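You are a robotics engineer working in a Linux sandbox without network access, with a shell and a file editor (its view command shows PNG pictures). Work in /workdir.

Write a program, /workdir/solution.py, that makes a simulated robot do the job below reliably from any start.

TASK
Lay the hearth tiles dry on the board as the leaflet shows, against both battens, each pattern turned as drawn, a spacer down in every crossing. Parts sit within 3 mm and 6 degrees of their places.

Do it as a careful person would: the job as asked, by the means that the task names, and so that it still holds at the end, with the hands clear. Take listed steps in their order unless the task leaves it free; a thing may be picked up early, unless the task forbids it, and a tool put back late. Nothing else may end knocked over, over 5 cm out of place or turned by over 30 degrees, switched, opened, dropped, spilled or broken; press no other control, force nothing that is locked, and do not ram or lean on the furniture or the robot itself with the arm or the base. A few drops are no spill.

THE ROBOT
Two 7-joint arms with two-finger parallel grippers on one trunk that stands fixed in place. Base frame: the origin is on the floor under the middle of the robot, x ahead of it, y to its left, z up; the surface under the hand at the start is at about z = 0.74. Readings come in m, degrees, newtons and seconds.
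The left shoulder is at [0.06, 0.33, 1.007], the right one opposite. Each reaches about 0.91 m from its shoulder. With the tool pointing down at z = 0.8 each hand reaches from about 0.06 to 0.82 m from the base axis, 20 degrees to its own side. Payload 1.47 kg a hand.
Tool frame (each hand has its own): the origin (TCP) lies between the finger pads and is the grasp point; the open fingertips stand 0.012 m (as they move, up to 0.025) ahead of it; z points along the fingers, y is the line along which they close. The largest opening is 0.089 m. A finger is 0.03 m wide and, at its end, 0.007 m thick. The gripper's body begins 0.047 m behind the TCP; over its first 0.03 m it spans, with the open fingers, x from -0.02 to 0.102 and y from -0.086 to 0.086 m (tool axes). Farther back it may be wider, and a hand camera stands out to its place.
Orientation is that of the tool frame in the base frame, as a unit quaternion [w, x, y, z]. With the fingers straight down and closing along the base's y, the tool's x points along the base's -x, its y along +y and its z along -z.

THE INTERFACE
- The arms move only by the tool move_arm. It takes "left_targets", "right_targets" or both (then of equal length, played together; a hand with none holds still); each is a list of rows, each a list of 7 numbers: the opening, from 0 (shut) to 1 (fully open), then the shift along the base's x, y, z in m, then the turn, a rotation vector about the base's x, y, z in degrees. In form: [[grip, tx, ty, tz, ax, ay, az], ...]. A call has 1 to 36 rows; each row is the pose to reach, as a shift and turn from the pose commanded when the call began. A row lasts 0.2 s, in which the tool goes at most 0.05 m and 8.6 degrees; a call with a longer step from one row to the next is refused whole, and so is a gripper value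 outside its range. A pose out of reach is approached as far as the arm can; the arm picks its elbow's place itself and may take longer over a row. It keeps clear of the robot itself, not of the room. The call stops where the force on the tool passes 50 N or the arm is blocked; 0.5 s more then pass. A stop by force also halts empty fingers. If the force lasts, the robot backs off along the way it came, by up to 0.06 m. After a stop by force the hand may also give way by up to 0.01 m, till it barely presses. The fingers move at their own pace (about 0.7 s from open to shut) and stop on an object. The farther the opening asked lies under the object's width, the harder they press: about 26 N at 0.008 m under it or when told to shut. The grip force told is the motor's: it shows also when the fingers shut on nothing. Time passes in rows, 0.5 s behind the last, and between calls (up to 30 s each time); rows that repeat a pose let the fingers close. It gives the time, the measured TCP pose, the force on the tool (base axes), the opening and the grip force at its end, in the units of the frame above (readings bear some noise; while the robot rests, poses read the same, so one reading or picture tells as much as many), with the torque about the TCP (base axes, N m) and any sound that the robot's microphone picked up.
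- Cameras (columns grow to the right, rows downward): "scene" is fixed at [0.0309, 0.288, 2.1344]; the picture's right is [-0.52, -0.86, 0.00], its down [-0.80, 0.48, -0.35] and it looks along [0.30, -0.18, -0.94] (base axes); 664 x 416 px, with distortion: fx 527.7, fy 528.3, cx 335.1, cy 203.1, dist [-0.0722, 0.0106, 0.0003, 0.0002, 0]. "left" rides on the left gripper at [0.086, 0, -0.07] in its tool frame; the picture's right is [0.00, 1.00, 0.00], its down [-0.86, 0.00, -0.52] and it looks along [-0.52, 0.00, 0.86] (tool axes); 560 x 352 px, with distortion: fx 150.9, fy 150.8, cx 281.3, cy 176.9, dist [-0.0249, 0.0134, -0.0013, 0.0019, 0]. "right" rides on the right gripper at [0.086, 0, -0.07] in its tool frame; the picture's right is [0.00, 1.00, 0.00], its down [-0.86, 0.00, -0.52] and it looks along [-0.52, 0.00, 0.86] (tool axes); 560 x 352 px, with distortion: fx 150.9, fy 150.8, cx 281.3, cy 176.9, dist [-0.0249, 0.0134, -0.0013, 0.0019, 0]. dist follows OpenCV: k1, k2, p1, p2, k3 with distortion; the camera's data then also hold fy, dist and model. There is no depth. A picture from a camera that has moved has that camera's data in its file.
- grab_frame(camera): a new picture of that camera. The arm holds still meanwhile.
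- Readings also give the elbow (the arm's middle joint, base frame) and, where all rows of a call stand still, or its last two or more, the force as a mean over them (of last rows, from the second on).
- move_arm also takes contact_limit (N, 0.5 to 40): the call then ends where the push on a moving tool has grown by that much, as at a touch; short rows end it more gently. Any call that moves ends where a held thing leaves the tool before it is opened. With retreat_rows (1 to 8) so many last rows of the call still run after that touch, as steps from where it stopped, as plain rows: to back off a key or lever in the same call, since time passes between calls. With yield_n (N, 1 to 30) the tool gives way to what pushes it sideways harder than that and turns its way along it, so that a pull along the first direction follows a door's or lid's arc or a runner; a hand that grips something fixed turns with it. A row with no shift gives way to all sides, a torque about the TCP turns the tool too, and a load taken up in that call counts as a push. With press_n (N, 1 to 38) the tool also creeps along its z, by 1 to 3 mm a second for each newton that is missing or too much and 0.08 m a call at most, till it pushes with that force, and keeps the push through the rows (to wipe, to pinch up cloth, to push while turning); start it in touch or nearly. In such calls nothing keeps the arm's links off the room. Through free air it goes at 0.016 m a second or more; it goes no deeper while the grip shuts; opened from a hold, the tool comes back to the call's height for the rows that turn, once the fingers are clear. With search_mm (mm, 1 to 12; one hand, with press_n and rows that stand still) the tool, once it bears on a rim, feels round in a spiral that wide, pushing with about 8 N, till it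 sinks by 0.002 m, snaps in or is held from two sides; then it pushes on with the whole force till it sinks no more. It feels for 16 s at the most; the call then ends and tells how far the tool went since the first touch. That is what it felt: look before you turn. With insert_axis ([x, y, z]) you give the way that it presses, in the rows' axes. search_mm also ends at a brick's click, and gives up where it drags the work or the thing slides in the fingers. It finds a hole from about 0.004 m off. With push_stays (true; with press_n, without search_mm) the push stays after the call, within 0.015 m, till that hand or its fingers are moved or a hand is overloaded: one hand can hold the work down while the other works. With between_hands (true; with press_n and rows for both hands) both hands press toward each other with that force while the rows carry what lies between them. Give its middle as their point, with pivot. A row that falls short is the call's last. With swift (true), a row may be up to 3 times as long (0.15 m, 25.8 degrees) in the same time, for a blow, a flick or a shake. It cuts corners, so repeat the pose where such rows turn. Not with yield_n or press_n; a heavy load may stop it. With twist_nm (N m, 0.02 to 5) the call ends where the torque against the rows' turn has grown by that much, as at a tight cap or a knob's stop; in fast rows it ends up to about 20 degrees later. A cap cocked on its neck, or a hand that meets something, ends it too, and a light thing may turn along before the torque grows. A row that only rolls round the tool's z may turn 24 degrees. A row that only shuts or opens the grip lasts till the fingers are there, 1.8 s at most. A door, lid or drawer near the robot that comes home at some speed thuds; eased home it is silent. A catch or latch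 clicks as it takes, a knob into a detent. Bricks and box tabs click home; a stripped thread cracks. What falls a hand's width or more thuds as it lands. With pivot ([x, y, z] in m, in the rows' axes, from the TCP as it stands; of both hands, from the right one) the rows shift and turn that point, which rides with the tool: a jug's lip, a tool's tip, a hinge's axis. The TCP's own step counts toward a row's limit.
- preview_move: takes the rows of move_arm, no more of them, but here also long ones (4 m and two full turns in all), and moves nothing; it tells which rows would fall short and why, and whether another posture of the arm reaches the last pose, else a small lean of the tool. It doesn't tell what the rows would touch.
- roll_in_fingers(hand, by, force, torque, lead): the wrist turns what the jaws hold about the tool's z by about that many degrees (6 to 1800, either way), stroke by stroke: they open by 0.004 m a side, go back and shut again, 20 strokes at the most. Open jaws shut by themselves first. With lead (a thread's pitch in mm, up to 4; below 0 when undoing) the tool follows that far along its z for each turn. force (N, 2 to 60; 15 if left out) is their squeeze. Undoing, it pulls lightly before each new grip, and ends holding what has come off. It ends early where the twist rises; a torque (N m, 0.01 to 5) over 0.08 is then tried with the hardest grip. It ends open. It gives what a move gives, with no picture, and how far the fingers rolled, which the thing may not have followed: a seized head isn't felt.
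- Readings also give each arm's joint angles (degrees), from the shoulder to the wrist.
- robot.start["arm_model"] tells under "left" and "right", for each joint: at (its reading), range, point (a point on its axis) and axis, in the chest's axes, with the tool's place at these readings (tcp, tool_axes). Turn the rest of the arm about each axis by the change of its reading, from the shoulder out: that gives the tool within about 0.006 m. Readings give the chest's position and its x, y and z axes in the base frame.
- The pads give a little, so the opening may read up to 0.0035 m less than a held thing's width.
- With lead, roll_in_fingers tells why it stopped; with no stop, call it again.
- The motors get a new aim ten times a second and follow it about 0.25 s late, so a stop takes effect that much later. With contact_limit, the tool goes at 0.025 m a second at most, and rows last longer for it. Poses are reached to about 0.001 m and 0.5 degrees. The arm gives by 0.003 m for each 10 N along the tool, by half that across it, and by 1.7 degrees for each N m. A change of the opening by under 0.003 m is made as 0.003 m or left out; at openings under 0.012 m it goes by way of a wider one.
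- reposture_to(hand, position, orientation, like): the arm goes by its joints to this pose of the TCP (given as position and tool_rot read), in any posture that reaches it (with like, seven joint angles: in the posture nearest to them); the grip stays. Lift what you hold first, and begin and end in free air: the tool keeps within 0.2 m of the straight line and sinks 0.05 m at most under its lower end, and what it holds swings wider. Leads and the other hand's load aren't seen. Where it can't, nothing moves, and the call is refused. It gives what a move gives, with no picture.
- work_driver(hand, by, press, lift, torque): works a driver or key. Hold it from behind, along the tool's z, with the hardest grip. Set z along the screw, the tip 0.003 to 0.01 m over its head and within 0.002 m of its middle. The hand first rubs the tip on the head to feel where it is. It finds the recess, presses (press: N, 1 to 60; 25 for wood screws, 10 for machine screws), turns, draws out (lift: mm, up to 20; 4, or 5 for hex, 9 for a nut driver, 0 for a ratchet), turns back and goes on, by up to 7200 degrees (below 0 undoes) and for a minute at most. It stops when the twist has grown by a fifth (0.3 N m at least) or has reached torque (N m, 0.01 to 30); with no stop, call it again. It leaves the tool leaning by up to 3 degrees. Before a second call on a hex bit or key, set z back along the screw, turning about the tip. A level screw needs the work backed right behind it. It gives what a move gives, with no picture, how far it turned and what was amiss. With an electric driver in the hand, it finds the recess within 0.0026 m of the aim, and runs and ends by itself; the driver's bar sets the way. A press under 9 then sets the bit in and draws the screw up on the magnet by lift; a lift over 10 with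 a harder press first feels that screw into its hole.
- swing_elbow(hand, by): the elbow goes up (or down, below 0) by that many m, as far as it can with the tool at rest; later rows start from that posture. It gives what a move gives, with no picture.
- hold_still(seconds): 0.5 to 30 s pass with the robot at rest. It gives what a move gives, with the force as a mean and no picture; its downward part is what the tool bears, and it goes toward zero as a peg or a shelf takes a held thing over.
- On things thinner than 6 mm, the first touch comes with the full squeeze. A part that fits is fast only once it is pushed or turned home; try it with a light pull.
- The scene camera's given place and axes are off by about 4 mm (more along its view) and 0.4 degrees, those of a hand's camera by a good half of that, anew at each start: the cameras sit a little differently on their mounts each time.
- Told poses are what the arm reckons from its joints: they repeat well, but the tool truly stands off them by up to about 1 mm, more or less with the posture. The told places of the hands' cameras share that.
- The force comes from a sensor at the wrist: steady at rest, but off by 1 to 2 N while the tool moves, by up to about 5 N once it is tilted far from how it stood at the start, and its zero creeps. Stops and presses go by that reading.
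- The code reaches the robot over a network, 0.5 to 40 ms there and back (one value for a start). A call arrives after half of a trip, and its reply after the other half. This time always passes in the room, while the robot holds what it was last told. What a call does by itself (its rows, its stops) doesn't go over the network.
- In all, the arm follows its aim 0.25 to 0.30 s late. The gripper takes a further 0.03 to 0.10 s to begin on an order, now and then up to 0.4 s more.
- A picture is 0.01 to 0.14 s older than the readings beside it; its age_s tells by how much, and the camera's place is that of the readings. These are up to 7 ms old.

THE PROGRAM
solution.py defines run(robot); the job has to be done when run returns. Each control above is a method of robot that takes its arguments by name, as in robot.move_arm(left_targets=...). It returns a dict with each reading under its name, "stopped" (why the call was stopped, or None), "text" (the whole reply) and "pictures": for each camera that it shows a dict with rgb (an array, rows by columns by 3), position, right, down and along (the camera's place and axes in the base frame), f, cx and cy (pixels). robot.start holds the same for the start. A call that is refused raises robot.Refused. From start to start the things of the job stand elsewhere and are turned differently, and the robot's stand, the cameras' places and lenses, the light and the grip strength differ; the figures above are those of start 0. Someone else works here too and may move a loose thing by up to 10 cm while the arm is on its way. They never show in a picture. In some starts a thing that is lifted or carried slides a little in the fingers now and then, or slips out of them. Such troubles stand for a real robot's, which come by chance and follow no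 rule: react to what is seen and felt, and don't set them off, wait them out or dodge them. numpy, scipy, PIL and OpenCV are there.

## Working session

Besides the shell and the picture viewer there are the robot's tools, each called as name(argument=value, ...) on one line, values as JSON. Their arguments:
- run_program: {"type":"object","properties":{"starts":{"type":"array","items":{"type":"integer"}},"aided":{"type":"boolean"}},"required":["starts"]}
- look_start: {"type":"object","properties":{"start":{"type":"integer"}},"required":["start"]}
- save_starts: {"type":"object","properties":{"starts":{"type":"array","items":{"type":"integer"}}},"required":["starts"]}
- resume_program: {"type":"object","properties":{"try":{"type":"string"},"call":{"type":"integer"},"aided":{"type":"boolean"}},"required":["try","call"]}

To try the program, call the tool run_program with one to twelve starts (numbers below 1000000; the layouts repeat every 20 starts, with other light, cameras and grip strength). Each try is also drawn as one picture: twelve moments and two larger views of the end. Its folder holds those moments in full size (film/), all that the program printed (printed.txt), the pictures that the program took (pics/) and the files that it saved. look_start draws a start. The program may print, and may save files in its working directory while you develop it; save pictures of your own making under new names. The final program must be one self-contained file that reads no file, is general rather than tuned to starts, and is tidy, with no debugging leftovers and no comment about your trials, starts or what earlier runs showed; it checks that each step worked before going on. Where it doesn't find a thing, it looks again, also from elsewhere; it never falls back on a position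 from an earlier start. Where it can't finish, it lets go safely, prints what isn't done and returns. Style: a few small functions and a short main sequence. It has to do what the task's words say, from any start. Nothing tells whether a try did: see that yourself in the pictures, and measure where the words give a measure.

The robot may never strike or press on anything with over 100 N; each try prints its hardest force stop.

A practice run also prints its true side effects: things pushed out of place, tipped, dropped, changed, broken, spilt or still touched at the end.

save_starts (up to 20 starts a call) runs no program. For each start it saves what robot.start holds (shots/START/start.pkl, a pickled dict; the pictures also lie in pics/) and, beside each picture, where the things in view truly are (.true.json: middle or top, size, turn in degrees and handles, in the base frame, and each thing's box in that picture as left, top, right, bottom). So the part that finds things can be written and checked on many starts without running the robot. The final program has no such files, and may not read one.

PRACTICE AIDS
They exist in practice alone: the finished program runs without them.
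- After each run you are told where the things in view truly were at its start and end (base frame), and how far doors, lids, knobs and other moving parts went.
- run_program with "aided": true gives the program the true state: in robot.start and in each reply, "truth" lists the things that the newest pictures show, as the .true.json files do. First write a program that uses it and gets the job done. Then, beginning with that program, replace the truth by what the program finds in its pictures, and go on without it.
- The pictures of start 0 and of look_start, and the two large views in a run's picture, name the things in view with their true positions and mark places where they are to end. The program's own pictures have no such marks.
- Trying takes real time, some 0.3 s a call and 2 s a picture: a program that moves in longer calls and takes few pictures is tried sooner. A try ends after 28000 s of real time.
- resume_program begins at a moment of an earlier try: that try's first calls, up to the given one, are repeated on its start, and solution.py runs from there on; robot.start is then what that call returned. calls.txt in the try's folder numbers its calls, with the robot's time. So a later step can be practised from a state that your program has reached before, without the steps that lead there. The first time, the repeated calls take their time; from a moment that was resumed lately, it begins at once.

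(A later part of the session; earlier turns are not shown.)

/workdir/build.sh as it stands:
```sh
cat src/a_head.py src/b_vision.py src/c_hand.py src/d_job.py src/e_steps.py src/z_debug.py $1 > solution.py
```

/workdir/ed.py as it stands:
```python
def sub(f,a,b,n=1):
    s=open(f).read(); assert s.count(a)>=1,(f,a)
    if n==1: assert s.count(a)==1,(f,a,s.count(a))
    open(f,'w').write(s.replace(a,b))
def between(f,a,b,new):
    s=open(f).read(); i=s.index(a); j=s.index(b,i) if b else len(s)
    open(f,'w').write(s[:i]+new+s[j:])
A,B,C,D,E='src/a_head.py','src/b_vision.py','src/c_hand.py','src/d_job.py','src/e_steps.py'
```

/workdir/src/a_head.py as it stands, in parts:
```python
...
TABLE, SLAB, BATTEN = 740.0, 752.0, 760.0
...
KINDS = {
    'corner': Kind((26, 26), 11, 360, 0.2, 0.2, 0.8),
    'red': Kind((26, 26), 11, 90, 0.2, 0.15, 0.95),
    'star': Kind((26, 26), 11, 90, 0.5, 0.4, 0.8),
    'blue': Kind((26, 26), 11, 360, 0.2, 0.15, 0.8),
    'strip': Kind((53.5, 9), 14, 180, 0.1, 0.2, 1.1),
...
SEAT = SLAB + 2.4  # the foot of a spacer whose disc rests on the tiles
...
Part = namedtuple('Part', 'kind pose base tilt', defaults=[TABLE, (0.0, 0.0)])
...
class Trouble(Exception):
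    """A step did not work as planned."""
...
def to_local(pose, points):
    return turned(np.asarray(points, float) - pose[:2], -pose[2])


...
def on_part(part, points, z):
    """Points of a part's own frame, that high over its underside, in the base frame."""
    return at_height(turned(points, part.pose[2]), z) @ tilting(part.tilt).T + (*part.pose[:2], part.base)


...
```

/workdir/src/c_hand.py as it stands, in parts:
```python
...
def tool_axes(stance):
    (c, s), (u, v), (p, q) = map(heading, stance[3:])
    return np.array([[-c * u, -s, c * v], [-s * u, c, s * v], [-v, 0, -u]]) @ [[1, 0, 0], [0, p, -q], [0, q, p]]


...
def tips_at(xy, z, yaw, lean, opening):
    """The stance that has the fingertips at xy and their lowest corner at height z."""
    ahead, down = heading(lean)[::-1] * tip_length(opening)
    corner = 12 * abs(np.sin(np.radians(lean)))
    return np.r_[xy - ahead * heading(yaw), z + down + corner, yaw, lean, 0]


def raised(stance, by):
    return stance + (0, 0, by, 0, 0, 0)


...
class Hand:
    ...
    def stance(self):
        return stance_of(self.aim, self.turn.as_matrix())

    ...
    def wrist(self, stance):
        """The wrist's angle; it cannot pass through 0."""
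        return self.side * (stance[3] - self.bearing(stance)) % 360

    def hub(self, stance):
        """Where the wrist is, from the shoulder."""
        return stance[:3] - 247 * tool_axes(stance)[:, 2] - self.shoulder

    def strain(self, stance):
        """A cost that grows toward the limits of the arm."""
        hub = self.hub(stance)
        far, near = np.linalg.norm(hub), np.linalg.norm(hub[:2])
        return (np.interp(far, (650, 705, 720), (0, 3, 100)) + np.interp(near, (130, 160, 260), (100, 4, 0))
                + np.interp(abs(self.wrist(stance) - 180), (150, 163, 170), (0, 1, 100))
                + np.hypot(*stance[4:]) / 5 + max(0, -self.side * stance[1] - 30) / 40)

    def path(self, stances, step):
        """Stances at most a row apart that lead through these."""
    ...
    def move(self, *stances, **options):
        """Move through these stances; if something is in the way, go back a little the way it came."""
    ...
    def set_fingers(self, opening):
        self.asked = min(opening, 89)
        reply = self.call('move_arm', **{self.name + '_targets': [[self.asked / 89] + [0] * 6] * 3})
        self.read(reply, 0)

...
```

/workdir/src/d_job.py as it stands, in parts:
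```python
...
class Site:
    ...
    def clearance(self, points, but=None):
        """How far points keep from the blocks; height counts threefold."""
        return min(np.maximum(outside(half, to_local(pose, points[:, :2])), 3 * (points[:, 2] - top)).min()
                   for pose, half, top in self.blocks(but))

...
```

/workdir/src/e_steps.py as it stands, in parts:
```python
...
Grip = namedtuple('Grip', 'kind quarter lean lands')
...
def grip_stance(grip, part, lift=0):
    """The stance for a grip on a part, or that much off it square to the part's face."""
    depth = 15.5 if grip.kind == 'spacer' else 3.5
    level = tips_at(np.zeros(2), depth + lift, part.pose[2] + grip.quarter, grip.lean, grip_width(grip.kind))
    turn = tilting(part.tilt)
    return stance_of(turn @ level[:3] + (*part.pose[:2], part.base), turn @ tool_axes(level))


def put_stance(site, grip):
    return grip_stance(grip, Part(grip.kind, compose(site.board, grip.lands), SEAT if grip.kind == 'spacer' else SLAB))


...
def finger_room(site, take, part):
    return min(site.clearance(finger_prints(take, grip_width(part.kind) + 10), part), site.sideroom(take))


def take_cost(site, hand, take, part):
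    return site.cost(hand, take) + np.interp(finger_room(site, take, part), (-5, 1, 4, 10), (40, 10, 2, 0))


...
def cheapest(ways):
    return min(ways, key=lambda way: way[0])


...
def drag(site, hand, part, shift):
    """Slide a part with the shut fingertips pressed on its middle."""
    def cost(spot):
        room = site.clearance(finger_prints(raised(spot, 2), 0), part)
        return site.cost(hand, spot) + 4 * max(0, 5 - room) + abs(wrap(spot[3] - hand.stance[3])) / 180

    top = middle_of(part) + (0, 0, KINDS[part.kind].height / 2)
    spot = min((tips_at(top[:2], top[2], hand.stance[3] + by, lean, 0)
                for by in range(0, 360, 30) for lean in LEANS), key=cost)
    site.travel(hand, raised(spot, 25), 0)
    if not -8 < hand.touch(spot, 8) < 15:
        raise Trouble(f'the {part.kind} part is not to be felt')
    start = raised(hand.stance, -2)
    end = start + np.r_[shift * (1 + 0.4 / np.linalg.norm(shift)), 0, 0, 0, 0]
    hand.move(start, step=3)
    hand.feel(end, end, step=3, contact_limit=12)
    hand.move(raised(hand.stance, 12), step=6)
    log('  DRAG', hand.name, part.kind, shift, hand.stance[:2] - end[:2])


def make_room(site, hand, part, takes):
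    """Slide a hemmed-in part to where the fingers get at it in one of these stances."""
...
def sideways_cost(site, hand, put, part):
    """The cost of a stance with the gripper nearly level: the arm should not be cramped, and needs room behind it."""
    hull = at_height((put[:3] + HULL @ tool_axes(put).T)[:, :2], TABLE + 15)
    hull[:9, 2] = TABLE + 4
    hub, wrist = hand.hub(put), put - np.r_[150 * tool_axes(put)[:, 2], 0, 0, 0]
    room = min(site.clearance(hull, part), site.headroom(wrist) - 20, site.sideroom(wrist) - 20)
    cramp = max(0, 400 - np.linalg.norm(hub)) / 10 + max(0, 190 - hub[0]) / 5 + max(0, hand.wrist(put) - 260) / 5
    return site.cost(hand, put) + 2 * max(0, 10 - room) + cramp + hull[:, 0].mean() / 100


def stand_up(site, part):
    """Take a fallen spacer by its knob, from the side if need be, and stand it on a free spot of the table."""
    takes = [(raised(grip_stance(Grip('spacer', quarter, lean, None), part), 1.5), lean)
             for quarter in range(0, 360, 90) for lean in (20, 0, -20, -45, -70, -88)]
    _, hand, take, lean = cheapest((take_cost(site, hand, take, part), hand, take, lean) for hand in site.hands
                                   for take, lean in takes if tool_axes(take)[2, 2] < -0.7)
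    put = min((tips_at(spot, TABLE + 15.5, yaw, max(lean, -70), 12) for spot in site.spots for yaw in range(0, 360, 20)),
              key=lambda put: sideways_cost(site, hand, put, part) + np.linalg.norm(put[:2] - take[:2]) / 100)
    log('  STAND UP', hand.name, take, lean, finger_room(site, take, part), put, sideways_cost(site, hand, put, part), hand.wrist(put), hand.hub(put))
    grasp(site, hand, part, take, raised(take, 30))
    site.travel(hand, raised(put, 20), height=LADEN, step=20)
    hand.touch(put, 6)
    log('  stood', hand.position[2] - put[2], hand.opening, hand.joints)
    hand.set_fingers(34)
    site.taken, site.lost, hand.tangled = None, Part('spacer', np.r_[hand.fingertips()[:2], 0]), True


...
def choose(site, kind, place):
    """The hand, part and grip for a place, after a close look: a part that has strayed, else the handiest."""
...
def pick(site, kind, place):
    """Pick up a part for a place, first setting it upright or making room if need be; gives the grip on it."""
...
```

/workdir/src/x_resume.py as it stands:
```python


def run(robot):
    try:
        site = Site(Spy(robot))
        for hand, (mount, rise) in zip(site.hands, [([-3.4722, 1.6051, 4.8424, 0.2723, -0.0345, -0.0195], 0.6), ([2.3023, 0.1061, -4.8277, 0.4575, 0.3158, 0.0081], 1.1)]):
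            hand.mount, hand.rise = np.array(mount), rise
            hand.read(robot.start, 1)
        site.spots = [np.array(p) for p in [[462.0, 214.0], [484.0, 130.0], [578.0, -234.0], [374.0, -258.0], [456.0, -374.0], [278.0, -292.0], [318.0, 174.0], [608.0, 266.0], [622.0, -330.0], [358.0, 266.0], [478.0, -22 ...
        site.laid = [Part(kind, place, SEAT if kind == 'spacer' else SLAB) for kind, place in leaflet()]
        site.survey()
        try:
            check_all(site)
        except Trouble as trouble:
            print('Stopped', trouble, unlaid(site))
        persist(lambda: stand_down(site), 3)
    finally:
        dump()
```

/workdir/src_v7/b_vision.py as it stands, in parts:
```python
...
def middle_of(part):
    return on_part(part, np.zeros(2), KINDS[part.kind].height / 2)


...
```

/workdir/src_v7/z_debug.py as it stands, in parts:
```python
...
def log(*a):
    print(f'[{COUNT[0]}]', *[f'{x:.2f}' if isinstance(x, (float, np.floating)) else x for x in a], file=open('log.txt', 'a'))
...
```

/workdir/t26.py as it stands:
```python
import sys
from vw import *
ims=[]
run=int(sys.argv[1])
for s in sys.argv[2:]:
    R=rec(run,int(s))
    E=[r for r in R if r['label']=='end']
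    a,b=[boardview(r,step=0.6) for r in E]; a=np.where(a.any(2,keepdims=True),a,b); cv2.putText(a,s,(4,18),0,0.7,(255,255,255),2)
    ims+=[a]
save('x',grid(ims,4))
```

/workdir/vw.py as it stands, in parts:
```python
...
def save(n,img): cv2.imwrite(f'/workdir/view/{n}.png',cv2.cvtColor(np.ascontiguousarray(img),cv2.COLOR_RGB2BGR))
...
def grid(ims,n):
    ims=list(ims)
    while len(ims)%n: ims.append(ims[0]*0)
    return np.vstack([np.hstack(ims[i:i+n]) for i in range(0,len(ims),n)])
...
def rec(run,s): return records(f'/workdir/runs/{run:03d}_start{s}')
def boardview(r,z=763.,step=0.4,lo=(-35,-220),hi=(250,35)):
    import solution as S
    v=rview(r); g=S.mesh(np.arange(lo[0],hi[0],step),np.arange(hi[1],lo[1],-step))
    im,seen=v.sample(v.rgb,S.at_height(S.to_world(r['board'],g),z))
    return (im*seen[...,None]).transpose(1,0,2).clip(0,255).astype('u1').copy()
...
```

```bash
cd /workdir && python - <<'E'
from ed import *
sub(E,"    cramp = max(0, 400 - np.linalg.norm(hub)) / 10 + max(0, 190 - hub[0]) / 5 + max(0, hand.wrist(put) - 260) / 5\n    return site.cost(hand, put) + 2 * max(0, 10 - room) + cramp + hull[:, 0].mean() / 100\n",
"    cramp = np.maximum(0, [(400 - np.linalg.norm(hub)) / 2, 190 - hub[0], abs(hand.wrist(put) - 175) - 85]).sum() / 5\n    return site.cost(hand, put) + 2 * max(0, 10 - room) + cramp + hull[:, 0].mean() / 100\n")
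between(E,"def stand_up(site, part):","    log('  STAND UP'",'''def side_takes(part):
    """(stance, lean) for each way of gripping a fallen spacer's knob from about above."""
    takes = [(raised(grip_stance(Grip('spacer', quarter, lean, None), part), 1.5), lean)
             for quarter in range(0, 360, 90) for lean in (20, 0, -20, -45, -70, -88)]
    return [(take, lean) for take, lean in takes if tool_axes(take)[2, 2] < -0.7]


def stand_up(site, part):
    """Take a fallen spacer by its knob, from the side if need be, and stand it on a free spot of the table."""
    _, hand, take, lean = cheapest((take_cost(site, hand, take, part), hand, take, lean)
                                   for hand in site.hands for take, lean in side_takes(part))
    puts = [tips_at(spot, TABLE + 15.5, yaw, max(lean, -70), 12) for spot in site.spots for yaw in range(0, 360, 20)]
    put = min(puts, key=lambda put: sideways_cost(site, hand, put, part) + np.linalg.norm(put[:2] - take[:2]) / 100)
''')
E
grep -n "^def pick" -A28 src/e_steps.py; grep -n "^def make_room" -A20 src/e_steps.py
```

```text
261:def pick(site, kind, place):
262-    """Pick up a part for a place, first setting it upright or making room if need be; gives the grip on it."""
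263-    for attempt in range(4):
264-        hand, part, grip = choose(site, kind, place)
265-        take = grip_stance(grip, part)
266-        if kind == 'spacer' and any(part.tilt):
267-            stand_up(site, part)
268-        elif kind != 'spacer' and finger_room(site, take, part) < -1 and attempt < 2:
269-            make_room(site, hand, part, [grip_stance(Grip(kind, quarter, 0, None), part)
270-                                         for quarter in range(0, 360, 180 if kind == 'strip' else 90)])
271-        elif max(hand.strain(take), hand.strain(put_stance(site, grip))) > 60:
272-            raise Trouble(f'the {kind} part is out of reach')
273-        else:
274-            grasp(site, hand, part, take, grip_stance(grip, part, 32))
275-            if any(part.tilt):
276-                hand.feel(raised(take, 16), grip_stance(grip, part._replace(tilt=(0, 0)), 22), step=10)
277-            if not rolled(hand, kind):
278-                return grip
279-            roll_back(site, grip)
280-    raise Trouble(f'the {kind} part does not stay upright')
281-
282-
283-def carry(site, grip, goal):
284-    """Take the part in the hand to goal, just clear of all that stands on the table and the board."""
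285-    tallest = SEAT + 26 if any(part.kind == 'spacer' for part in site.laid) else TABLE + 26
286-    site.travel(site.hand, goal, height=grip_stance(grip, Part(grip.kind, np.zeros(3), tallest + 8))[2], step=20)
287-    if not site.hand.holds:
288-        raise Trouble(f'the {grip.kind} part slipped from the fingers')
289-
177:def make_room(site, hand, part, takes):
178-    """Slide a hemmed-in part to where the fingers get at it in one of these stances."""
179-    shape = KINDS[part.kind]
180-    rim = on_part(part, mesh(*(np.linspace(-half, half, 9) for half in shape.half)).reshape(-1, 2), shape.height / 2)
181-
182-    def merit(shift):
183-        way = np.concatenate([rim + share * shift for share in np.linspace(0.2, 1, 5)])
184-        room = min(8, max(finger_room(site, take + np.r_[shift, 0, 0, 0], part) for take in takes))
185-        return room + 10 * min(0, site.clearance(way, part) - 1) - np.linalg.norm(shift) / 15
186-
187-    shift = max((length * np.r_[heading(way), 0] for way in range(0, 360, 15) for length in (8, 16, 26, 40)), key=merit)
188-    site.lost = part
189-    drag(site, hand, part, shift[:2])
190-    site.forget(part)
191-    site.lost = part._replace(pose=part.pose + shift)
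192-
193-
194-def sideways_cost(site, hand, put, part):
195-    """The cost of a stance with the gripper nearly level: the arm should not be cramped, and needs room behind it."""
196-    hull = at_height((put[:3] + HULL @ tool_axes(put).T)[:, :2], TABLE + 15)
197-    hull[:9, 2] = TABLE + 4
```

```bash
cd /workdir && python - <<'E'
from ed import *
between(E,"def pick(site, kind, place):","        elif max(hand.strain(take)",'''def pick(site, kind, place):
    """Pick up a part for a place, first making room or setting it upright if need be; gives the grip on it."""
    quarters = range(0, 360, 180 if kind == 'strip' else 90)
    for attempt in range(5):
        hand, part, grip = choose(site, kind, place)
        take, fallen = grip_stance(grip, part), kind == 'spacer' and any(part.tilt)
        takes = ([stance for stance, _ in side_takes(part)] if fallen
                 else [grip_stance(Grip(kind, quarter, 0, None), part) for quarter in quarters])
        if attempt < 2 and max(finger_room(site, stance, part) for stance in (takes if fallen else [take])) < -1:
            make_room(site, hand, part, takes)
        elif fallen:
            stand_up(site, part)
''')
import re,glob,numpy as np
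R=[]
for f in sorted(glob.glob('runs/04*/log.txt')):
    kind=None
    for l in open(f):
        m=re.match(r'\[\d+\] (corner|red|star|blue|spacer|strip) \[',l)
        if m: kind=m.group(1)
        if 'choice' in l and kind=='spacer': R.append(float(l.split()[-1]))
print(len(R),np.sort(R)[:10])
E
grep -n "DRAG" src/e_steps.py; sh build.sh src/x_resume.py
```

```text
201 [ 8.2   8.24  9.09  9.09  9.09  9.49 10.14 10.54 10.65 10.75]
174:    log('  DRAG', hand.name, part.kind, shift, hand.stance[:2] - end[:2])
```

resume_program(try="049_start90", call=960)

```text
start 90: the program ran to its end; ended at 2436 s after 351 calls; force stops 0; side effects: none; picture: runs/056_start90/film.png
truly, at the start (base frame, m): tile layout board middle [0.463, -0.055, 0.75], turned 5.0 degrees; black and red corner tile middle [0.46, 0.215, 0.745], turned -88.0 degrees; plain red tile middle [0.314, 0.175, 0.745], turned -13.0 degrees; plain red tile middle [0.276, -0.293, 0.745], turned -122.0 degrees; black and red corner tile middle [0.373, -0.257, 0.745], turned 20.0 degrees; beige star tile middle [0.623, -0.33, 0.745], turned 81.0 degrees; blue half rosette tile middle [0.585, 0.157, 0.745], turned -97.0 degrees; blue half rosette tile middle [0.478, -0.228, 0.745], turned 0.0 degrees; beige star tile middle [0.356, 0.266, 0.745], turned -88.0 degrees; black and red corner tile middle [0.48, 0.131, 0.745], turned -15.0 degrees; plain red tile middle [0.607, 0.265, 0.745], turned 108.0 degrees; plain red tile middle [0.455, -0.374, 0.745], turned 3.0 degrees; black and red corner tile middle [0.577, -0.233, 0.745], turned -2.0 degrees; green tile spacer middle [0.396, 0.167, 0.753], turned 173.0 degrees; green tile spacer middle [0.269, 0.056, 0.753], turned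 -179.0 degrees; green tile spacer middle [0.277, 0.007, 0.753], turned 94.0 degrees
truly, at the end (base frame, m): tile layout board middle [0.463, -0.055, 0.75], turned 5.0 degrees; black and red corner tile middle [0.542, 0.017, 0.758], turned -85.0 degrees; plain red tile middle [0.433, 0.008, 0.758], turned 4.0 degrees; plain red tile middle [0.44, -0.102, 0.758], turned -86.0 degrees; beige star tile middle [0.381, -0.05, 0.758], turned 95.0 degrees; blue half rosette tile middle [0.491, -0.042, 0.758], turned -176.0 degrees; blue half rosette tile middle [0.436, -0.046, 0.758], turned 4.0 degrees; beige star tile middle [0.547, -0.038, 0.758], turned -176.0 degrees; black and red corner tile middle [0.376, 0.004, 0.758], turned 5.0 degrees; plain red tile middle [0.496, -0.097, 0.758], turned 95.0 degrees; plain red tile middle [0.487, 0.013, 0.758], turned 95.0 degrees; black and red corner tile middle [0.551, -0.092, 0.758], turned -175.0 degrees; green tile spacer middle [0.462, -0.017, 0.768], turned -176.0 degrees; green tile spacer middle [0.517, -0.012, 0.768], turned -176.0 degrees; green tile spacer middle [0.406, -0.021, 0.768], turned 95.0 degrees; green tile spacer middle [0.521, -0.067, 0.768], turned -86.0 degrees
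```

```bash
cd /workdir; cut -c1-220 runs/056_start90/log.txt | grep -v "  board \|CHECK" | head -150; python t26.py 56 90; cp final_v7.py solution.py
```

```text
[14]   find_board [0.34, 0.61, 0.76, 0.73]
[14] survey [348.49  29.14   4.56] {'corner': 0, 'red': 0, 'star': 0, 'blue': 0, 'strip': 0, 'spacer': 0} [(array([-45., 454.]), array([188., 316.]))]
[56] spacer [  53.6 -108.8    0. ]
[62]   lies [(0.05, [373.0, -79.0, 773.0], 278, 106)] []
[62]   choice right 63.32 [ 346.2   -82.08  765.8   -82.76    0.64 -105.91] -14.42
[62]   STAND UP right [351.27 -81.13 795.26   7.44  17.91   0.67] -88 12.31 [ 378.16 -281.6   775.5   280.    -70.      0.  ] 18.12 88.65 [ 358.47 -180.18 -147.02]
[67]   stood 2.30 12.10 [3.7, 34.4, -29.3, 130.6, 60.1, 92.9, -172.0]
[69]   UNFOLD right [3.6, -40.5, -17.9, 146.0, -11.8, 73.5, -126.7]
[76]   lies [(0.09, [374.0, -262.0, 752.0], 16, 2)] []
[76]   choice right 2.11 [ 373.69 -262.74  779.68  106.48   -0.     -0.  ] 44.18
[83]   crossing [0.02 0.3 ] 0.08
[87]   insert 0 (0, 0) -0.80
[93]   SEATED [-0.53 -1.56] 2.40 0.52 -0.50
[93] spacer [ 108.8 -108.8    0. ]
[100]   lies [(0.99, [519.0, -10.0, 759.0], 257, 78)] []
[106]   lies [(1.0, [459.0, -18.0, 762.0], 275, 159)] []
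[112]   lies [(1.0, [455.0, -15.0, 766.0], 0, 0)] []
[118]   lies [(0.9, [517.0, -12.0, 768.0], 7, 3)] []
[124]   lies [(0.23, [302.0, -68.0, 747.0], 61, 115)] []
[130]   lies [(0.09, [304.0, -66.0, 749.0], 76, 110)] []
[130]   choice right 63.55 [ 329.27  -72.36  739.44   77.26   -0.98 -110.15] -52.53
[135]   DRAG right spacer [-7.73  2.07] [0.04 0.08]
[142]   lies [(0.09, [300.0, -66.0, 749.0], 76, 109)] []
[142]   choice right 63.38 [ 325.82  -71.98  739.64   77.37   -1.3  -109.13] -53.46
[147]   DRAG right spacer [-5.66  5.66] [0.25 0.08]
[154]   lies [(0.09, [300.0, -66.0, 749.0], 77, 109)] []
[154]   choice right 63.39 [ 325.61  -71.6   739.87   78.12   -0.63 -109.18] -52.18
[154]   STAND UP right [322.21 -70.56 769.59 167.88  21.18  -0.68] -88 -2.55 [ 378.16 -281.6   775.5   280.    -70.      0.  ] 18.12 88.65 [ 358.47 -180.18 -147.02]
[156] TROUBLE the fingers met something beside the spacer part
[163]   lies [(0.07, [300.0, -66.0, 749.0], 79, 106)] []
[163]   choice right 62.78 [330.88 -72.06 749.14 -12.45 -86.2    1.38] -22.53
[168]   DRAG right spacer [-11.31  11.31] [-0.    0.01]
[175]   lies [(0.08, [300.0, -67.0, 749.0], 78, 108)] []
[175]   choice right 63.10 [ 326.32  -71.35  740.34   80.05   -1.53 -107.82] -53.15
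[180]   DRAG right spacer [-6.93  4.  ] [ 0.25 -0.16]
[187]   lies [(0.08, [299.0, -66.0, 749.0], 77, 108)] []
[187]   choice right 63.13 [ 325.42  -71.38  740.05   79.85   -1.89 -107.88] -54.23
[187]   STAND UP left [321.46 -69.73 769.66 169.16  19.87  -2.01] -88 -1.60 [589.64 250.6  775.5  220.   -70.     0.  ] 19.60 228.53 [ 351.84 -228.6  -147.02]
[191] TROUBLE the fingers met something beside the spacer part
[198]   lies [(0.08, [301.0, -67.0, 749.0], 80, 107)] []
[198]   choice right 62.86 [ 327.28  -71.57  740.99   80.42   -0.66 -106.54] -52.09
[198]   STAND UP right [322.56 -70.45 770.51 170.2   18.53  -0.69] -88 -0.74 [ 378.16 -281.6   775.5   280.    -70.      0.  ] 18.12 88.65 [ 358.47 -180.18 -147.02]
[202] TROUBLE the fingers met something beside the spacer part
[209]   lies [(0.08, [299.0, -66.0, 749.0], 78, 107)] []
[209]   choice right 62.92 [ 325.62  -71.01  740.72   80.73   -1.92 -106.9 ] -53.43
[214]   DRAG right spacer [-5.66  5.66] [0.24 0.08]
[221]   lies [(0.09, [299.0, -67.0, 749.0], 81, 111)] []
[221]   choice right 63.71 [ 324.67  -71.32  738.96   79.84    0.97 -110.78] -53.16
[226]   DRAG right spacer [-2.07  7.73] [ 0.23 -0.13]
[233]   lies [(0.09, [299.0, -68.0, 748.0], 78, 108)] []
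[233]   choice right 63.10 [ 325.74  -72.26  739.92   81.78   -2.68 -107.8 ] -55.31
[233]   STAND UP left [321.74 -70.36 769.51 170.81  19.77  -2.85] -88 -1.09 [589.64 250.6  775.5  220.   -70.     0.  ] 19.60 228.53 [ 351.84 -228.6  -147.02]
[238]   grip 0.00
[239] TROUBLE the spacer part is not in the grip
[246]   lies [(0.08, [303.0, -72.0, 749.0], 84, 107)] []
[246]   choice right 62.86 [ 329.63  -74.22  741.11   84.21    0.11 -106.77] -51.03
[253]   DRAG right spacer [-8.  0.] [ 0.4  -0.12]
[260]   lies [(0.09, [299.0, -71.0, 749.0], 85, 108)] []
[260]   choice right 63.21 [ 325.08  -73.99  740.29   83.26    1.58 -108.38] -52.65
[260]   STAND UP left [321.08 -74.3  769.94 173.85  20.37   1.69] -88 0.33 [589.64 250.6  775.5  220.   -70.     0.  ] 19.60 228.53 [ 351.84 -228.6  -147.02]
[267]   stood 0.70 12.10 [25.6, 33.9, 3.1, 125.4, -103.7, 65.2, 158.0]
[269]   UNFOLD left [-117.1, 77.1, 131.8, 141.0, -48.3, 103.4, -85.7]
[277]   lies [(0.1, [605.0, 263.0, 752.0], 41, 1)] []
[277]   choice left 4.68 [604.68 263.13 780.27  40.78  -0.    -0.  ] 45.97
[284]   crossing [-1.15  0.7 ] 0.07
[288]   insert 0 (0, 0) 0.20
[294]   SEATED [ 1.31 -1.11] 2.40 0.54 -0.50
[335]   DRAG right strip [-1.68 -0.14] [0.31 0.08]
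```

```bash
cd /workdir && python - <<'E'
from ed import *
sub(E,"    top = middle_of(part) + (0, 0, KINDS[part.kind].height / 2)\n    spot = min((tips_at(top[:2]","    top = on_part(part, np.zeros(2), KINDS[part.kind].height - 3) + (0, 0, 3)\n    spot = min((tips_at(top[:2]")
sub(E,'"""Slide a part with the shut fingertips pressed on its middle."""','"""Slide a part with the shut fingertips pressed on its middle, or on its knob."""')
sub(E,"return room + 10 * min(0, site.clearance(way, part) - 1) - np.linalg.norm(shift) / 15","return room + 10 * min(0, site.clearance(way, part) - 1) - abs(np.linalg.norm(shift) - 20) / 15")
sub(E,"abs(hand.wrist(put) - 175) - 85]","abs(hand.wrist(put) - 175) - 70]")
E
sh build.sh src/x_resume.py
```

```text
(no output)
```

resume_program(try="049_start90", call=960)

```text
start 90: the program ran to its end; ended at 2227 s after 245 calls; force stops 0; side effects: none; picture: runs/057_start90/film.png
truly, at the start (base frame, m): tile layout board middle [0.463, -0.055, 0.75], turned 5.0 degrees; black and red corner tile middle [0.46, 0.215, 0.745], turned -88.0 degrees; plain red tile middle [0.314, 0.175, 0.745], turned -13.0 degrees; plain red tile middle [0.276, -0.293, 0.745], turned -122.0 degrees; black and red corner tile middle [0.373, -0.257, 0.745], turned 20.0 degrees; beige star tile middle [0.623, -0.33, 0.745], turned 81.0 degrees; blue half rosette tile middle [0.585, 0.157, 0.745], turned -97.0 degrees; blue half rosette tile middle [0.478, -0.228, 0.745], turned 0.0 degrees; beige star tile middle [0.356, 0.266, 0.745], turned -88.0 degrees; black and red corner tile middle [0.48, 0.131, 0.745], turned -15.0 degrees; plain red tile middle [0.607, 0.265, 0.745], turned 108.0 degrees; plain red tile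 middle [0.455, -0.374, 0.745], turned 3.0 degrees; black and red corner tile middle [0.577, -0.233, 0.745], turned -2.0 degrees; green tile spacer middle [0.396, 0.167, 0.753], turned 173.0 degrees; green tile spacer middle [0.269, 0.056, 0.753], turned -179.0 degrees; green tile spacer middle [0.277, 0.007, 0.753], turned 94.0 degrees
truly, at the end (base frame, m): tile layout board middle [0.463, -0.055, 0.75], turned 5.0 degrees; black and red corner tile middle [0.542, 0.017, 0.758], turned -85.0 degrees; plain red tile middle [0.433, 0.008, 0.758], turned 4.0 degrees; plain red tile middle [0.44, -0.102, 0.758], turned -86.0 degrees; beige star tile middle [0.381, -0.05, 0.758], turned 95.0 degrees; blue half rosette tile middle [0.491, -0.042, 0.758], turned -175.0 degrees; blue half rosette tile middle [0.436, -0.046, 0.758], turned 4.0 degrees; beige star tile middle [0.546, -0.038, 0.758], turned -176.0 degrees; black and red corner tile middle [0.376, 0.004, 0.758], turned 5.0 degrees; plain red tile middle [0.496, -0.097, 0.758], turned 95.0 degrees; plain red tile middle [0.487, 0.012, 0.758], turned 95.0 degrees; black and red corner tile middle [0.551, -0.092, 0.758], turned -175.0 degrees; green tile spacer middle [0.462, -0.017, 0.768], turned -176.0 degrees; green tile spacer middle [0.517, -0.012, 0.768], turned -176.0 degrees; green tile spacer middle [0.406, -0.021, 0.768], turned 95.0 degrees; green tile spacer middle [0.521, -0.067, 0.768], turned -86.0 degrees
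```

```bash
cd /workdir; cut -c1-220 runs/057_start90/log.txt | grep -v "  board \|CHECK" | head -150; python t26.py 57 90; cp final_v7.py solution.py
```

```text
[14]   find_board [0.34, 0.59, 0.75, 0.76]
[14] survey [348.49  28.82   4.65] {'corner': 0, 'red': 0, 'star': 0, 'blue': 0, 'strip': 0, 'spacer': 0} [(array([-46., 454.]), array([188., 316.]))]
[56] spacer [  53.6 -108.8    0. ]
[62]   lies [(0.05, [373.0, -78.0, 774.0], 277, 105)] []
[62]   choice right 63.11 [ 346.1   -81.71  766.16  -83.28    0.48 -105.31] -13.91
[62]   STAND UP right [351.47 -80.84 795.57   6.87  17.31   0.5 ] -88 13.14 [ 473.84 -251.6   775.5   260.    -70.      0.  ] 18.67 110.73 [ 373.53 -150.18 -147.02]
[67]   stood 2.40 12.10 [3.1, 33.0, -22.8, 131.0, 82.0, 84.2, -163.2]
[69]   UNFOLD right [2.4, -40.0, -16.4, 145.9, -11.3, 73.5, -126.9]
[76]   lies [(0.11, [477.0, -237.0, 752.0], -6, 3)] []
[76]   choice right 1.81 [ 476.71 -236.8   779.71   84.35   -0.     -0.  ] 44.27
[83]   crossing [0.02 0.3 ] 0.08
[87]   insert 0 (0, 0) -0.40
[93]   SEATED [-0.48 -0.96] 2.40 0.53 -0.80
[93] spacer [ 108.8 -108.8    0. ]
[100]   lies [(0.99, [519.0, -10.0, 765.0], 31, 10)] []
[106]   lies [(1.0, [461.0, -17.0, 768.0], 0, 0)] []
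[112]   lies [(1.0, [455.0, -15.0, 766.0], 0, 0)] []
[118]   lies [(0.88, [517.0, -11.0, 770.0], 45, 11)] []
[124]   lies [(0.24, [303.0, -67.0, 748.0], 66, 108)] []
[130]   lies [(0.09, [304.0, -66.0, 749.0], 77, 110)] []
[130]   choice right 63.46 [ 329.36  -72.34  739.45   77.     -0.24 -109.7 ] -52.47
[135]   DRAG right spacer [-11.31  11.31] [ 0.2 -0.3]
[142]   lies [(0.1, [292.0, -56.0, 748.0], 74, 109)] []
[142]   choice right 63.37 [ 317.61  -62.49  739.59   77.32   -2.67 -108.57] -55.32
[142]   STAND UP right [314.15 -60.37 769.24 166.32  20.55  -2.85] -88 -0.53 [ 473.84 -251.6   775.5   260.    -70.      0.  ] 18.67 110.73 [ 373.53 -150.18 -147.02]
[147]   stood 1.60 12.10 [84.2, -86.8, -114.8, 136.9, -24.7, 34.6, -94.5]
[149]   UNFOLD right [49.4, -63.5, -46.0, 142.5, -39.8, 91.4, -96.3]
[156]   lies [(0.11, [476.0, -236.0, 752.0], -2, 1)] []
[156]   choice right 1.73 [ 475.48 -236.21  779.57   88.37   -0.     -0.  ] 43.87
[163]   crossing [ 0. -0.] 0.08
[167]   insert 0 (0, 0) -1.00
[173]   SEATED [ 0.12 -1.01] 2.40 0.54 -0.70
[211]   SHORT right [ 2.64 -0.02  1.9 ] [24.8, 6.8, 3.3, 142.3, -0.6, 30.8, 69.1]
[213]   SHORT right [-2.94 -0.13 -2.84] [24.8, 5.2, 3.6, 142.4, 0.0, 33.0, 68.8]
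[214]   DRAG right strip [-2.24  0.1 ] [0.39 0.13]
[220]   SHORT right [ 2.62 -0.14  1.9 ] [24.4, 6.7, 3.6, 142.4, -0.8, 30.5, 69.3]
[222]   SHORT right [-3.45 -0.54 -3.27] [24.5, 4.9, 3.9, 142.9, -0.6, 32.1, 69.3]
[223]   DRAG right strip [-2.32  0.21] [ 0.44 -0.21]
[232]   DRAG right strip [-3.15 -0.26] [0.34 0.09]
```

```bash
cd /workdir && grep "strip" runs/057_start90/log.txt | cut -c1-150; python - <<'E'
from vw import *
import solution as S
R=rec(57,90); ims=[]
for r in R:
    if (r['kind']=='strip' and r['call']>200) or r['label']=='end':
        im=boardview(r,z=766.,step=0.25,lo=(-20,-195),hi=(235,-140)); im=(im*1.6).clip(0,255).astype('u1')
        for x in (0,107,108.5,215.5): cv2.line(im,(int((x+20)/.25),150),(int((x+20)/.25),219),(0,255,0),1)
        cv2.putText(im,f"{r['call']} {r['label']}",(4,18),0,0.6,(255,255,255),2); ims.append(im)
save('x',grid(ims[-10:],2))
E
```

```text
[14] survey [348.49  28.82   4.65] {'corner': 0, 'red': 0, 'star': 0, 'blue': 0, 'strip': 0, 'spacer': 0} [(array([-46., 454.]), array([188., 316.]))]
[54]   CHECK strip [-1.43 -0.74] 0.80 1.00 
[56]   CHECK strip [ 0.23 -0.88] 0.54 1.00 
[207]   CHECK strip [-2.63  0.28] 0.16 1.00 
[214]   DRAG right strip [-2.24  0.1 ] [0.39 0.13]
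[216]   CHECK strip [-2.69  0.39] 0.20 1.00 
[223]   DRAG right strip [-2.32  0.21] [ 0.44 -0.21]
[225]   CHECK strip [-1.   0.5] 0.29 1.00 
[227]   CHECK strip [-3.16 -1.05] 0.32 1.00 
[232]   DRAG right strip [-3.15 -0.26] [0.34 0.09]
[234]   CHECK strip [ 1.1  -0.81] 0.09 1.00 
```

View /workdir/view/x.png

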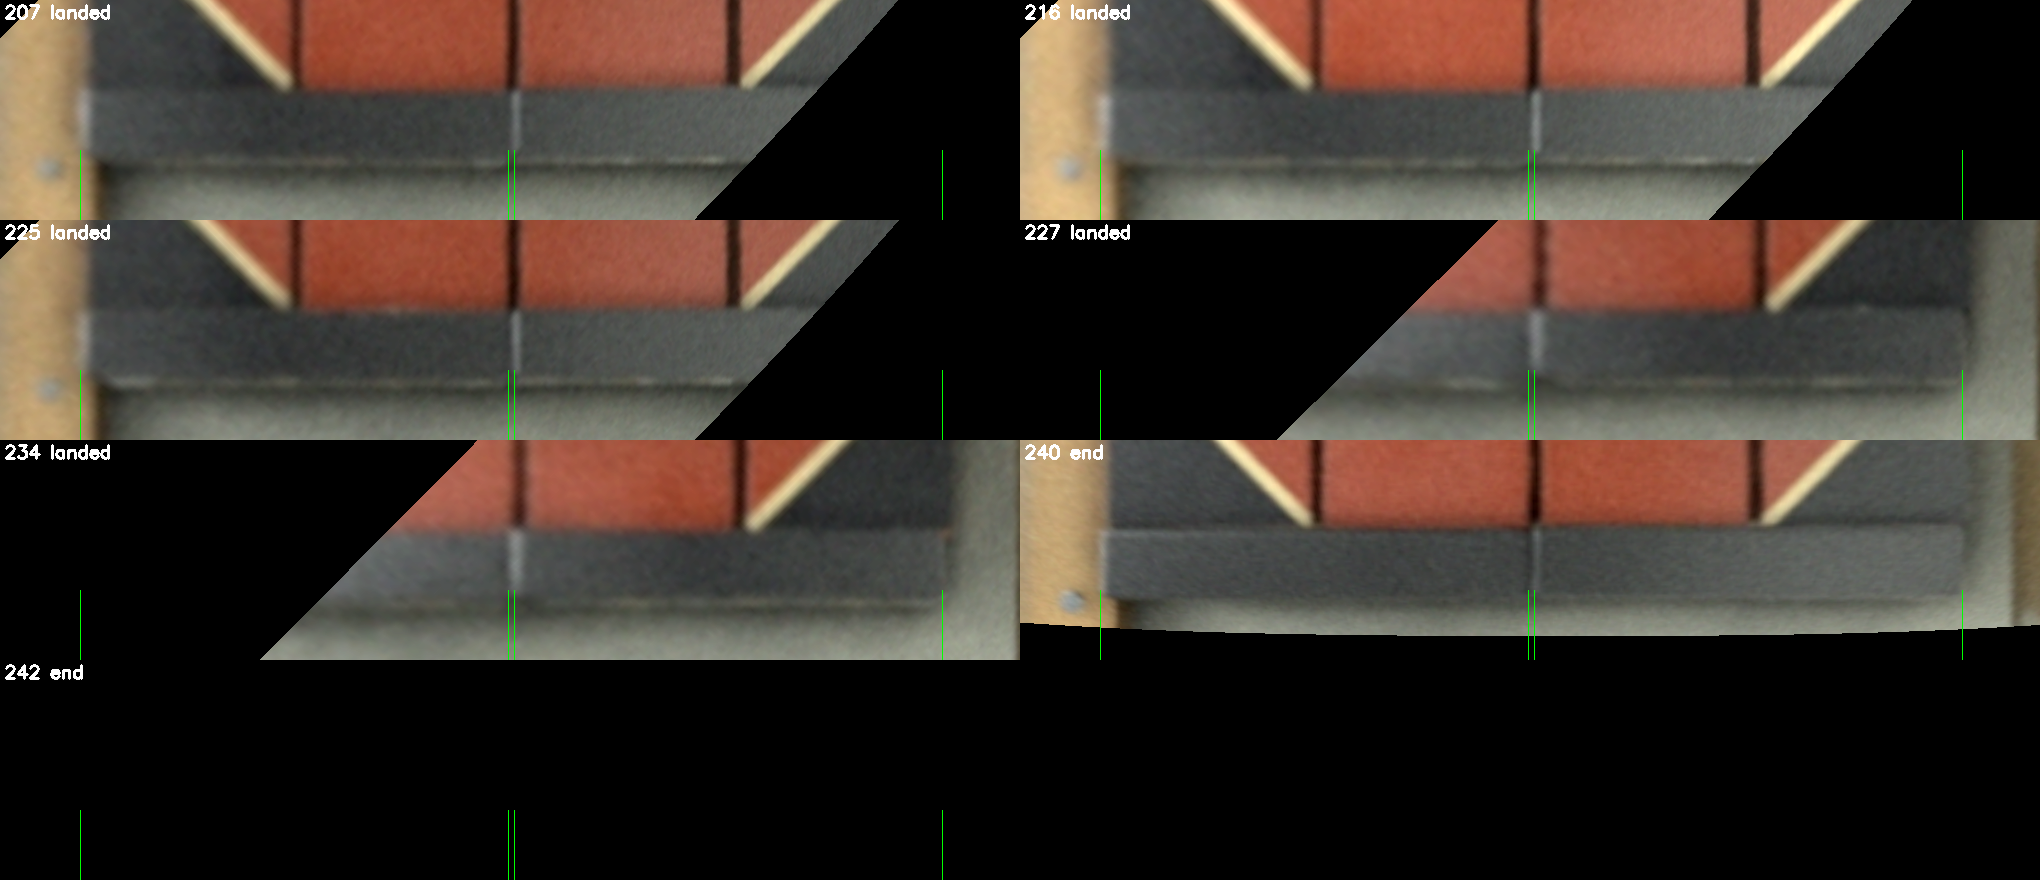

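```bash
cd /workdir
cat > src/x_hard.py <<'E'

RNG = np.random.default_rng(); _carry = carry; _insert = insert; DROPPED = set(); BACK = set()
def carry(site, grip, goal):
    hand = site.hand
    if grip.kind != 'spacer' or len(site.laid) in DROPPED or np.linalg.norm(hand.stance[:2] - site.taken[:2]) > 25:
        return _carry(site, grip, goal)
    DROPPED.add(len(site.laid))
    end = hand.path([goal], 40)[-1]; start = hand.stance
    for _ in range(20):
        mid = np.r_[start[:2] + RNG.uniform(0.1, 1.0) * (end - start)[:2] + RNG.uniform(-15, 15, 2), 0, end[3] + RNG.uniform(-50, 50), end[4:]]
        mid[2] = grip_stance(grip, Part(grip.kind, np.zeros(3), SEAT + 34))[2]
        if site.cost(hand, mid) < 20: break
    _carry(site, grip, mid)
    hand.set_fingers(26); hand.move(raised(hand.stance, 25)); hand.set_fingers(2)
    log('  DROPPED at', to_local(site.board, mid[:2]))
    raise Trouble('dropped')
def insert(site, grip):
    if len(site.laid) in (10, 17) and len(site.laid) in DROPPED and len(site.laid) not in BACK:
        BACK.add(len(site.laid))
        _carry(site, grip, raised(put_stance(site, grip), 14)); log('  FORCED BACK')
        return False
    return _insert(site, grip)
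E
sh build.sh src/x_hard.py
```

```text
(no output)
```

run_program(starts=[90,85,88,93], aided=false)

```text
start 90: the program ran to its end; ended at 1791 s after 953 calls; force stops 0; side effects: none; picture: runs/058_start90/film.png
truly, at the start (base frame, m): tile layout board middle [0.463, -0.055, 0.75], turned 5.0 degrees; black and red corner tile middle [0.46, 0.215, 0.745], turned -88.0 degrees; plain red tile middle [0.314, 0.175, 0.745], turned -13.0 degrees; plain red tile middle [0.276, -0.293, 0.745], turned -122.0 degrees; black and red corner tile middle [0.373, -0.257, 0.745], turned 20.0 degrees; beige star tile middle [0.623, -0.33, 0.745], turned 81.0 degrees; blue half rosette tile middle [0.585, 0.157, 0.745], turned -97.0 degrees; blue half rosette tile middle [0.478, -0.228, 0.745], turned 0.0 degrees; beige star tile middle [0.356, 0.266, 0.745], turned -88.0 degrees; black and red corner tile middle [0.48, 0.131, 0.745], turned -15.0 degrees; plain red tile middle [0.607, 0.265, 0.745], turned 108.0 degrees; plain red tile middle [0.455, -0.374, 0.745], turned 3.0 degrees; black and red corner tile middle [0.577, -0.233, 0.745], turned -2.0 degrees; green tile spacer middle [0.396, 0.167, 0.753], turned 173.0 degrees; green tile spacer middle [0.269, 0.056, 0.753], turned -179.0 degrees; green tile spacer middle [0.277, 0.007, 0.753], turned 94.0 degrees
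truly, at the end (base frame, m): tile layout board middle [0.463, -0.055, 0.75], turned 5.0 degrees; black and red corner tile middle [0.542, 0.017, 0.758], turned -85.0 degrees; plain red tile middle [0.431, 0.008, 0.758], turned 4.0 degrees; plain red tile middle [0.495, -0.097, 0.758], turned -85.0 degrees; black and red corner tile middle [0.385, -0.105, 0.758], turned 95.0 degrees; beige star tile middle [0.381, -0.05, 0.758], turned 95.0 degrees; blue half rosette tile middle [0.491, -0.041, 0.758], turned -175.0 degrees; blue half rosette tile middle [0.436, -0.046, 0.758], turned 5.0 degrees; beige star tile middle [0.546, -0.038, 0.758], turned -175.0 degrees; plain red tile middle [0.486, 0.013, 0.758], turned 95.0 degrees; plain red tile middle [0.44, -0.101, 0.758], turned 5.0 degrees; black and red corner tile middle [0.55, -0.092, 0.758], turned -175.0 degrees; green tile spacer middle [0.461, -0.017, 0.768], turned -175.0 degrees; green tile spacer middle [0.516, -0.012, 0.768], turned -175.0 degrees; green tile spacer middle [0.406, -0.021, 0.768], turned 95.0 degrees; green tile spacer middle [0.521, -0.067, 0.768], turned -85.0 degrees

start 85: the program crashed; ended at 1173 s after 594 calls; force stops 0; side effects: none; picture: runs/058_start85/film.png
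truly, at the start (base frame, m): tile layout board middle [0.486, -0.124, 0.75], turned -89.0 degrees; black and red corner tile middle [0.501, 0.237, 0.745], turned -178.0 degrees; plain red tile middle [0.324, 0.033, 0.745], turned -2.0 degrees; plain red tile middle [0.385, -0.38, 0.745], turned 70.0 degrees; black and red corner tile middle [0.372, -0.3, 0.745], turned 2.0 degrees; beige star tile middle [0.567, -0.402, 0.745], turned 19.0 degrees; blue half rosette tile middle [0.59, 0.064, 0.745], turned 43.0 degrees; blue half rosette tile middle [0.47, -0.302, 0.745], turned -2.0 degrees; beige star tile middle [0.378, 0.193, 0.745], turned -63.0 degrees; black and red corner tile middle [0.478, 0.132, 0.745], turned 62.0 degrees; plain red tile middle [0.71, 0.124, 0.745], turned -1.0 degrees; plain red tile middle [0.474, -0.406, 0.745], turned 29.0 degrees; black and red corner tile middle [0.582, -0.315, 0.745], turned -97.0 degrees; green tile spacer middle [0.336, -0.062, 0.753], turned -99.0 degrees; green tile spacer middle [0.269, -0.125, 0.753], turned -116.0 degrees; green tile spacer middle [0.254, 0.037, 0.753], turned 5.0 degrees
truly, at the end (base frame, m): tile layout board middle [0.515, -0.117, 0.75], turned -90.0 degrees; black and red corner tile middle [0.47, -0.036, 0.758], turned 1.0 degrees; plain red tile middle [0.581, -0.091, 0.758], turned 0.0 degrees; plain red tile middle [0.47, -0.091, 0.758], turned 90.0 degrees; black and red corner tile middle [0.582, -0.2, 0.758], turned -179.0 degrees; beige star tile middle [0.526, -0.201, 0.758], turned 91.0 degrees; blue half rosette tile middle [0.525, -0.146, 0.758], turned 91.0 degrees; blue half rosette tile middle [0.524, -0.091, 0.758], turned -91.0 degrees; beige star tile middle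 [0.525, -0.036, 0.758], turned -90.0 degrees; black and red corner tile middle [0.581, -0.035, 0.758], turned -90.0 degrees; plain red tile middle [0.471, -0.146, 0.758], turned 0.0 degrees; plain red tile middle [0.581, -0.146, 0.758], turned 91.0 degrees; black and red corner tile middle [0.472, -0.201, 0.758], turned 90.0 degrees; green tile spacer middle [0.552, -0.064, 0.768], turned -90.0 degrees; green tile spacer middle [0.552, -0.119, 0.768], turned -179.0 degrees; green tile spacer middle [0.317, -0.001, 0.75], turned -88.0 degrees
Traceback (most recent call last):
  File "solution.py", line 1673, in run
    _run(Spy(robot))
    ~~~~^^^^^^^^^^^^
  File "solution.py", line 1598, in run
    lay_all(site)
    ~~~~~~~^^^^^^
  File "solution.py", line 1570, in lay_all
    lay(site, kind, place)
    ~~~^^^^^^^^^^^^^^^^^^^
  File "solution.py", line 1565, in lay
    persist(lambda: step(site, kind, place), 10, lambda: regroup(site))
    ~~~~~~~^^^^^^^^^^^^^^^^^^^^^^^^^^^^^^^^^^^^^^^^^^^^^^^^^^^^^^^^^^^^
  File "solution.py", line 1533, in persist
    return step()
  File "solution.py", line 1565, in <lambda>
    persist(lambda: step(site, kind, place), 10, lambda: regroup(site))
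                    ~~~~^^^^^^^^^^^^^^^^^^^
  File "solution.py", line 1472, in set_spacer
    if not insert(site, pick(site, kind, place)):
                        ~~~~^^^^^^^^^^^^^^^^^^^
  File "solution.py", line 1263, in pick
    if attempt < 2 and max(finger_room(site, stance, part) for stance in (takes if fallen else [take])) < -1:
                       ~~~^^^^^^^^^^^^^^^^^^^^^^^^^^^^^^^^^^^^^^^^^^^^^^^^^^^^^^^^^^^^^^^^^^^^^^^^^^^^^
ValueError: max() iterable argument is empty

start 88: the program ran to its end; ended at 1944 s after 1002 calls; force stops 0; side effects: none; picture: runs/058_start88/film.png
truly, at the start (base frame, m): tile layout board middle [0.615, 0.09, 0.75], turned -90.0 degrees; black and red corner tile middle [0.587, 0.434, 0.745], turned -157.0 degrees; plain red tile middle [0.502, 0.267, 0.745], turned 174.0 degrees; plain red tile middle [0.505, -0.197, 0.745], turned 11.0 degrees; black and red corner tile middle [0.497, -0.096, 0.745], turned -5.0 degrees; beige star tile middle [0.687, -0.207, 0.745], turned -25.0 degrees; blue half rosette tile middle [0.726, 0.298, 0.745], turned -105.0 degrees; blue half rosette tile middle [0.596, -0.086, 0.745], turned -167.0 degrees; beige star tile middle [0.445, 0.446, 0.745], turned 163.0 degrees; black and red corner tile middle [0.606, 0.298, 0.745], turned -61.0 degrees; plain red tile middle [0.764, 0.46, 0.745], turned 76.0 degrees; plain red tile middle [0.584, -0.176, 0.745], turned -4.0 degrees; black and red corner tile middle [0.697, -0.094, 0.745], turned -7.0 degrees; green tile spacer middle [0.402, 0.271, 0.753], turned -67.0 degrees; green tile spacer middle [0.47, 0.129, 0.753], turned -81.0 degrees; green tile spacer middle [0.446, 0.228, 0.753], turned 87.0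 degrees
truly, at the end (base frame, m): tile layout board middle [0.615, 0.09, 0.75], turned -90.0 degrees; black and red corner tile middle [0.57, 0.172, 0.758], turned 0.0 degrees; plain red tile middle [0.681, 0.116, 0.758], turned -180.0 degrees; plain red tile middle [0.57, 0.116, 0.758], turned 0.0 degrees; black and red corner tile middle [0.681, 0.005, 0.758], turned -180.0 degrees; beige star tile middle [0.625, 0.005, 0.758], turned -1.0 degrees; blue half rosette tile middle [0.626, 0.061, 0.758], turned 90.0 degrees; blue half rosette tile middle [0.626, 0.116, 0.758], turned -90.0 degrees; beige star tile middle [0.626, 0.171, 0.758], turned 90.0 degrees; black and red corner tile middle [0.681, 0.171, 0.758], turned -90.0 degrees; plain red tile middle [0.57, 0.061, 0.758], turned 0.0 degrees; plain red tile middle [0.681, 0.061, 0.758], turned 0.0 degrees; black and red corner tile middle [0.57, 0.006, 0.758], turned 90.0 degrees; green tile spacer middle [0.598, 0.033, 0.768], turned -90.0 degrees; green tile spacer middle [0.653, 0.143, 0.768], turned -91.0 degrees; green tile spacer middle [0.597, 0.143, 0.768], turned -90.0 degrees

start 93: the program ran to its end; ended at 2487 s after 1273 calls; force stops 0; side effects: none; picture: runs/058_start93/film.png
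truly, at the start (base frame, m): tile layout board middle [0.465, 0.04, 0.75], turned -90.0 degrees; black and red corner tile middle [0.453, 0.302, 0.745], turned -94.0 degrees; plain red tile middle [0.367, 0.231, 0.745], turned -4.0 degrees; plain red tile middle [0.352, -0.23, 0.745], turned 47.0 degrees; black and red corner tile middle [0.378, -0.14, 0.745], turned 11.0 degrees; beige star tile middle [0.571, -0.249, 0.745], turned 72.0 degrees; blue half rosette tile middle [0.581, 0.218, 0.745], turned -73.0 degrees; blue half rosette tile middle [0.453, -0.141, 0.745], turned -176.0 degrees; beige star tile middle [0.428, 0.399, 0.745], turned -153.0 degrees; black and red corner tile middle [0.472, 0.219, 0.745], turned -91.0 degrees; plain red tile middle [0.63, 0.332, 0.745], turned 21.0 degrees; plain red tile middle [0.464, -0.237, 0.745], turned -34.0 degrees; black and red corner tile middle [0.55, -0.168, 0.745], turned -163.0 degrees; green tile spacer middle [0.273, 0.161, 0.753], turned -79.0 degrees; green tile spacer middle [0.302, 0.076, 0.753], turned -114.0 degrees; green tile spacer middle [0.3, 0.006, 0.753], turned 153.0 degrees
truly, at the end (base frame, m): tile layout board middle [0.502, 0.029, 0.75], turned -90.0 degrees; black and red corner tile middle [0.457, 0.111, 0.758], turned 0.0 degrees; plain red tile middle [0.568, 0.056, 0.758], turned 0.0 degrees; plain red tile middle [0.457, 0.056, 0.758], turned 90.0 degrees; black and red corner tile middle [0.458, -0.055, 0.758], turned 90.0 degrees; beige star tile middle [0.513, -0.054, 0.758], turned 90.0 degrees; blue half rosette tile middle [0.513, 0.056, 0.758], turned -90.0 degrees; blue half rosette tile middle [0.513, 0.002, 0.758], turned 90.0 degrees; beige star tile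 middle [0.512, 0.111, 0.758], turned -180.0 degrees; black and red corner tile middle [0.568, 0.111, 0.758], turned -90.0 degrees; plain red tile middle [0.458, 0.001, 0.758], turned 0.0 degrees; plain red tile middle [0.568, 0.001, 0.758], turned 0.0 degrees; black and red corner tile middle [0.568, -0.054, 0.758], turned -180.0 degrees; green tile spacer middle [0.485, 0.084, 0.768], turned 180.0 degrees; green tile spacer middle [0.54, 0.084, 0.768], turned -91.0 degrees; green tile spacer middle [0.541, 0.029, 0.768], turned 90.0 degrees
```

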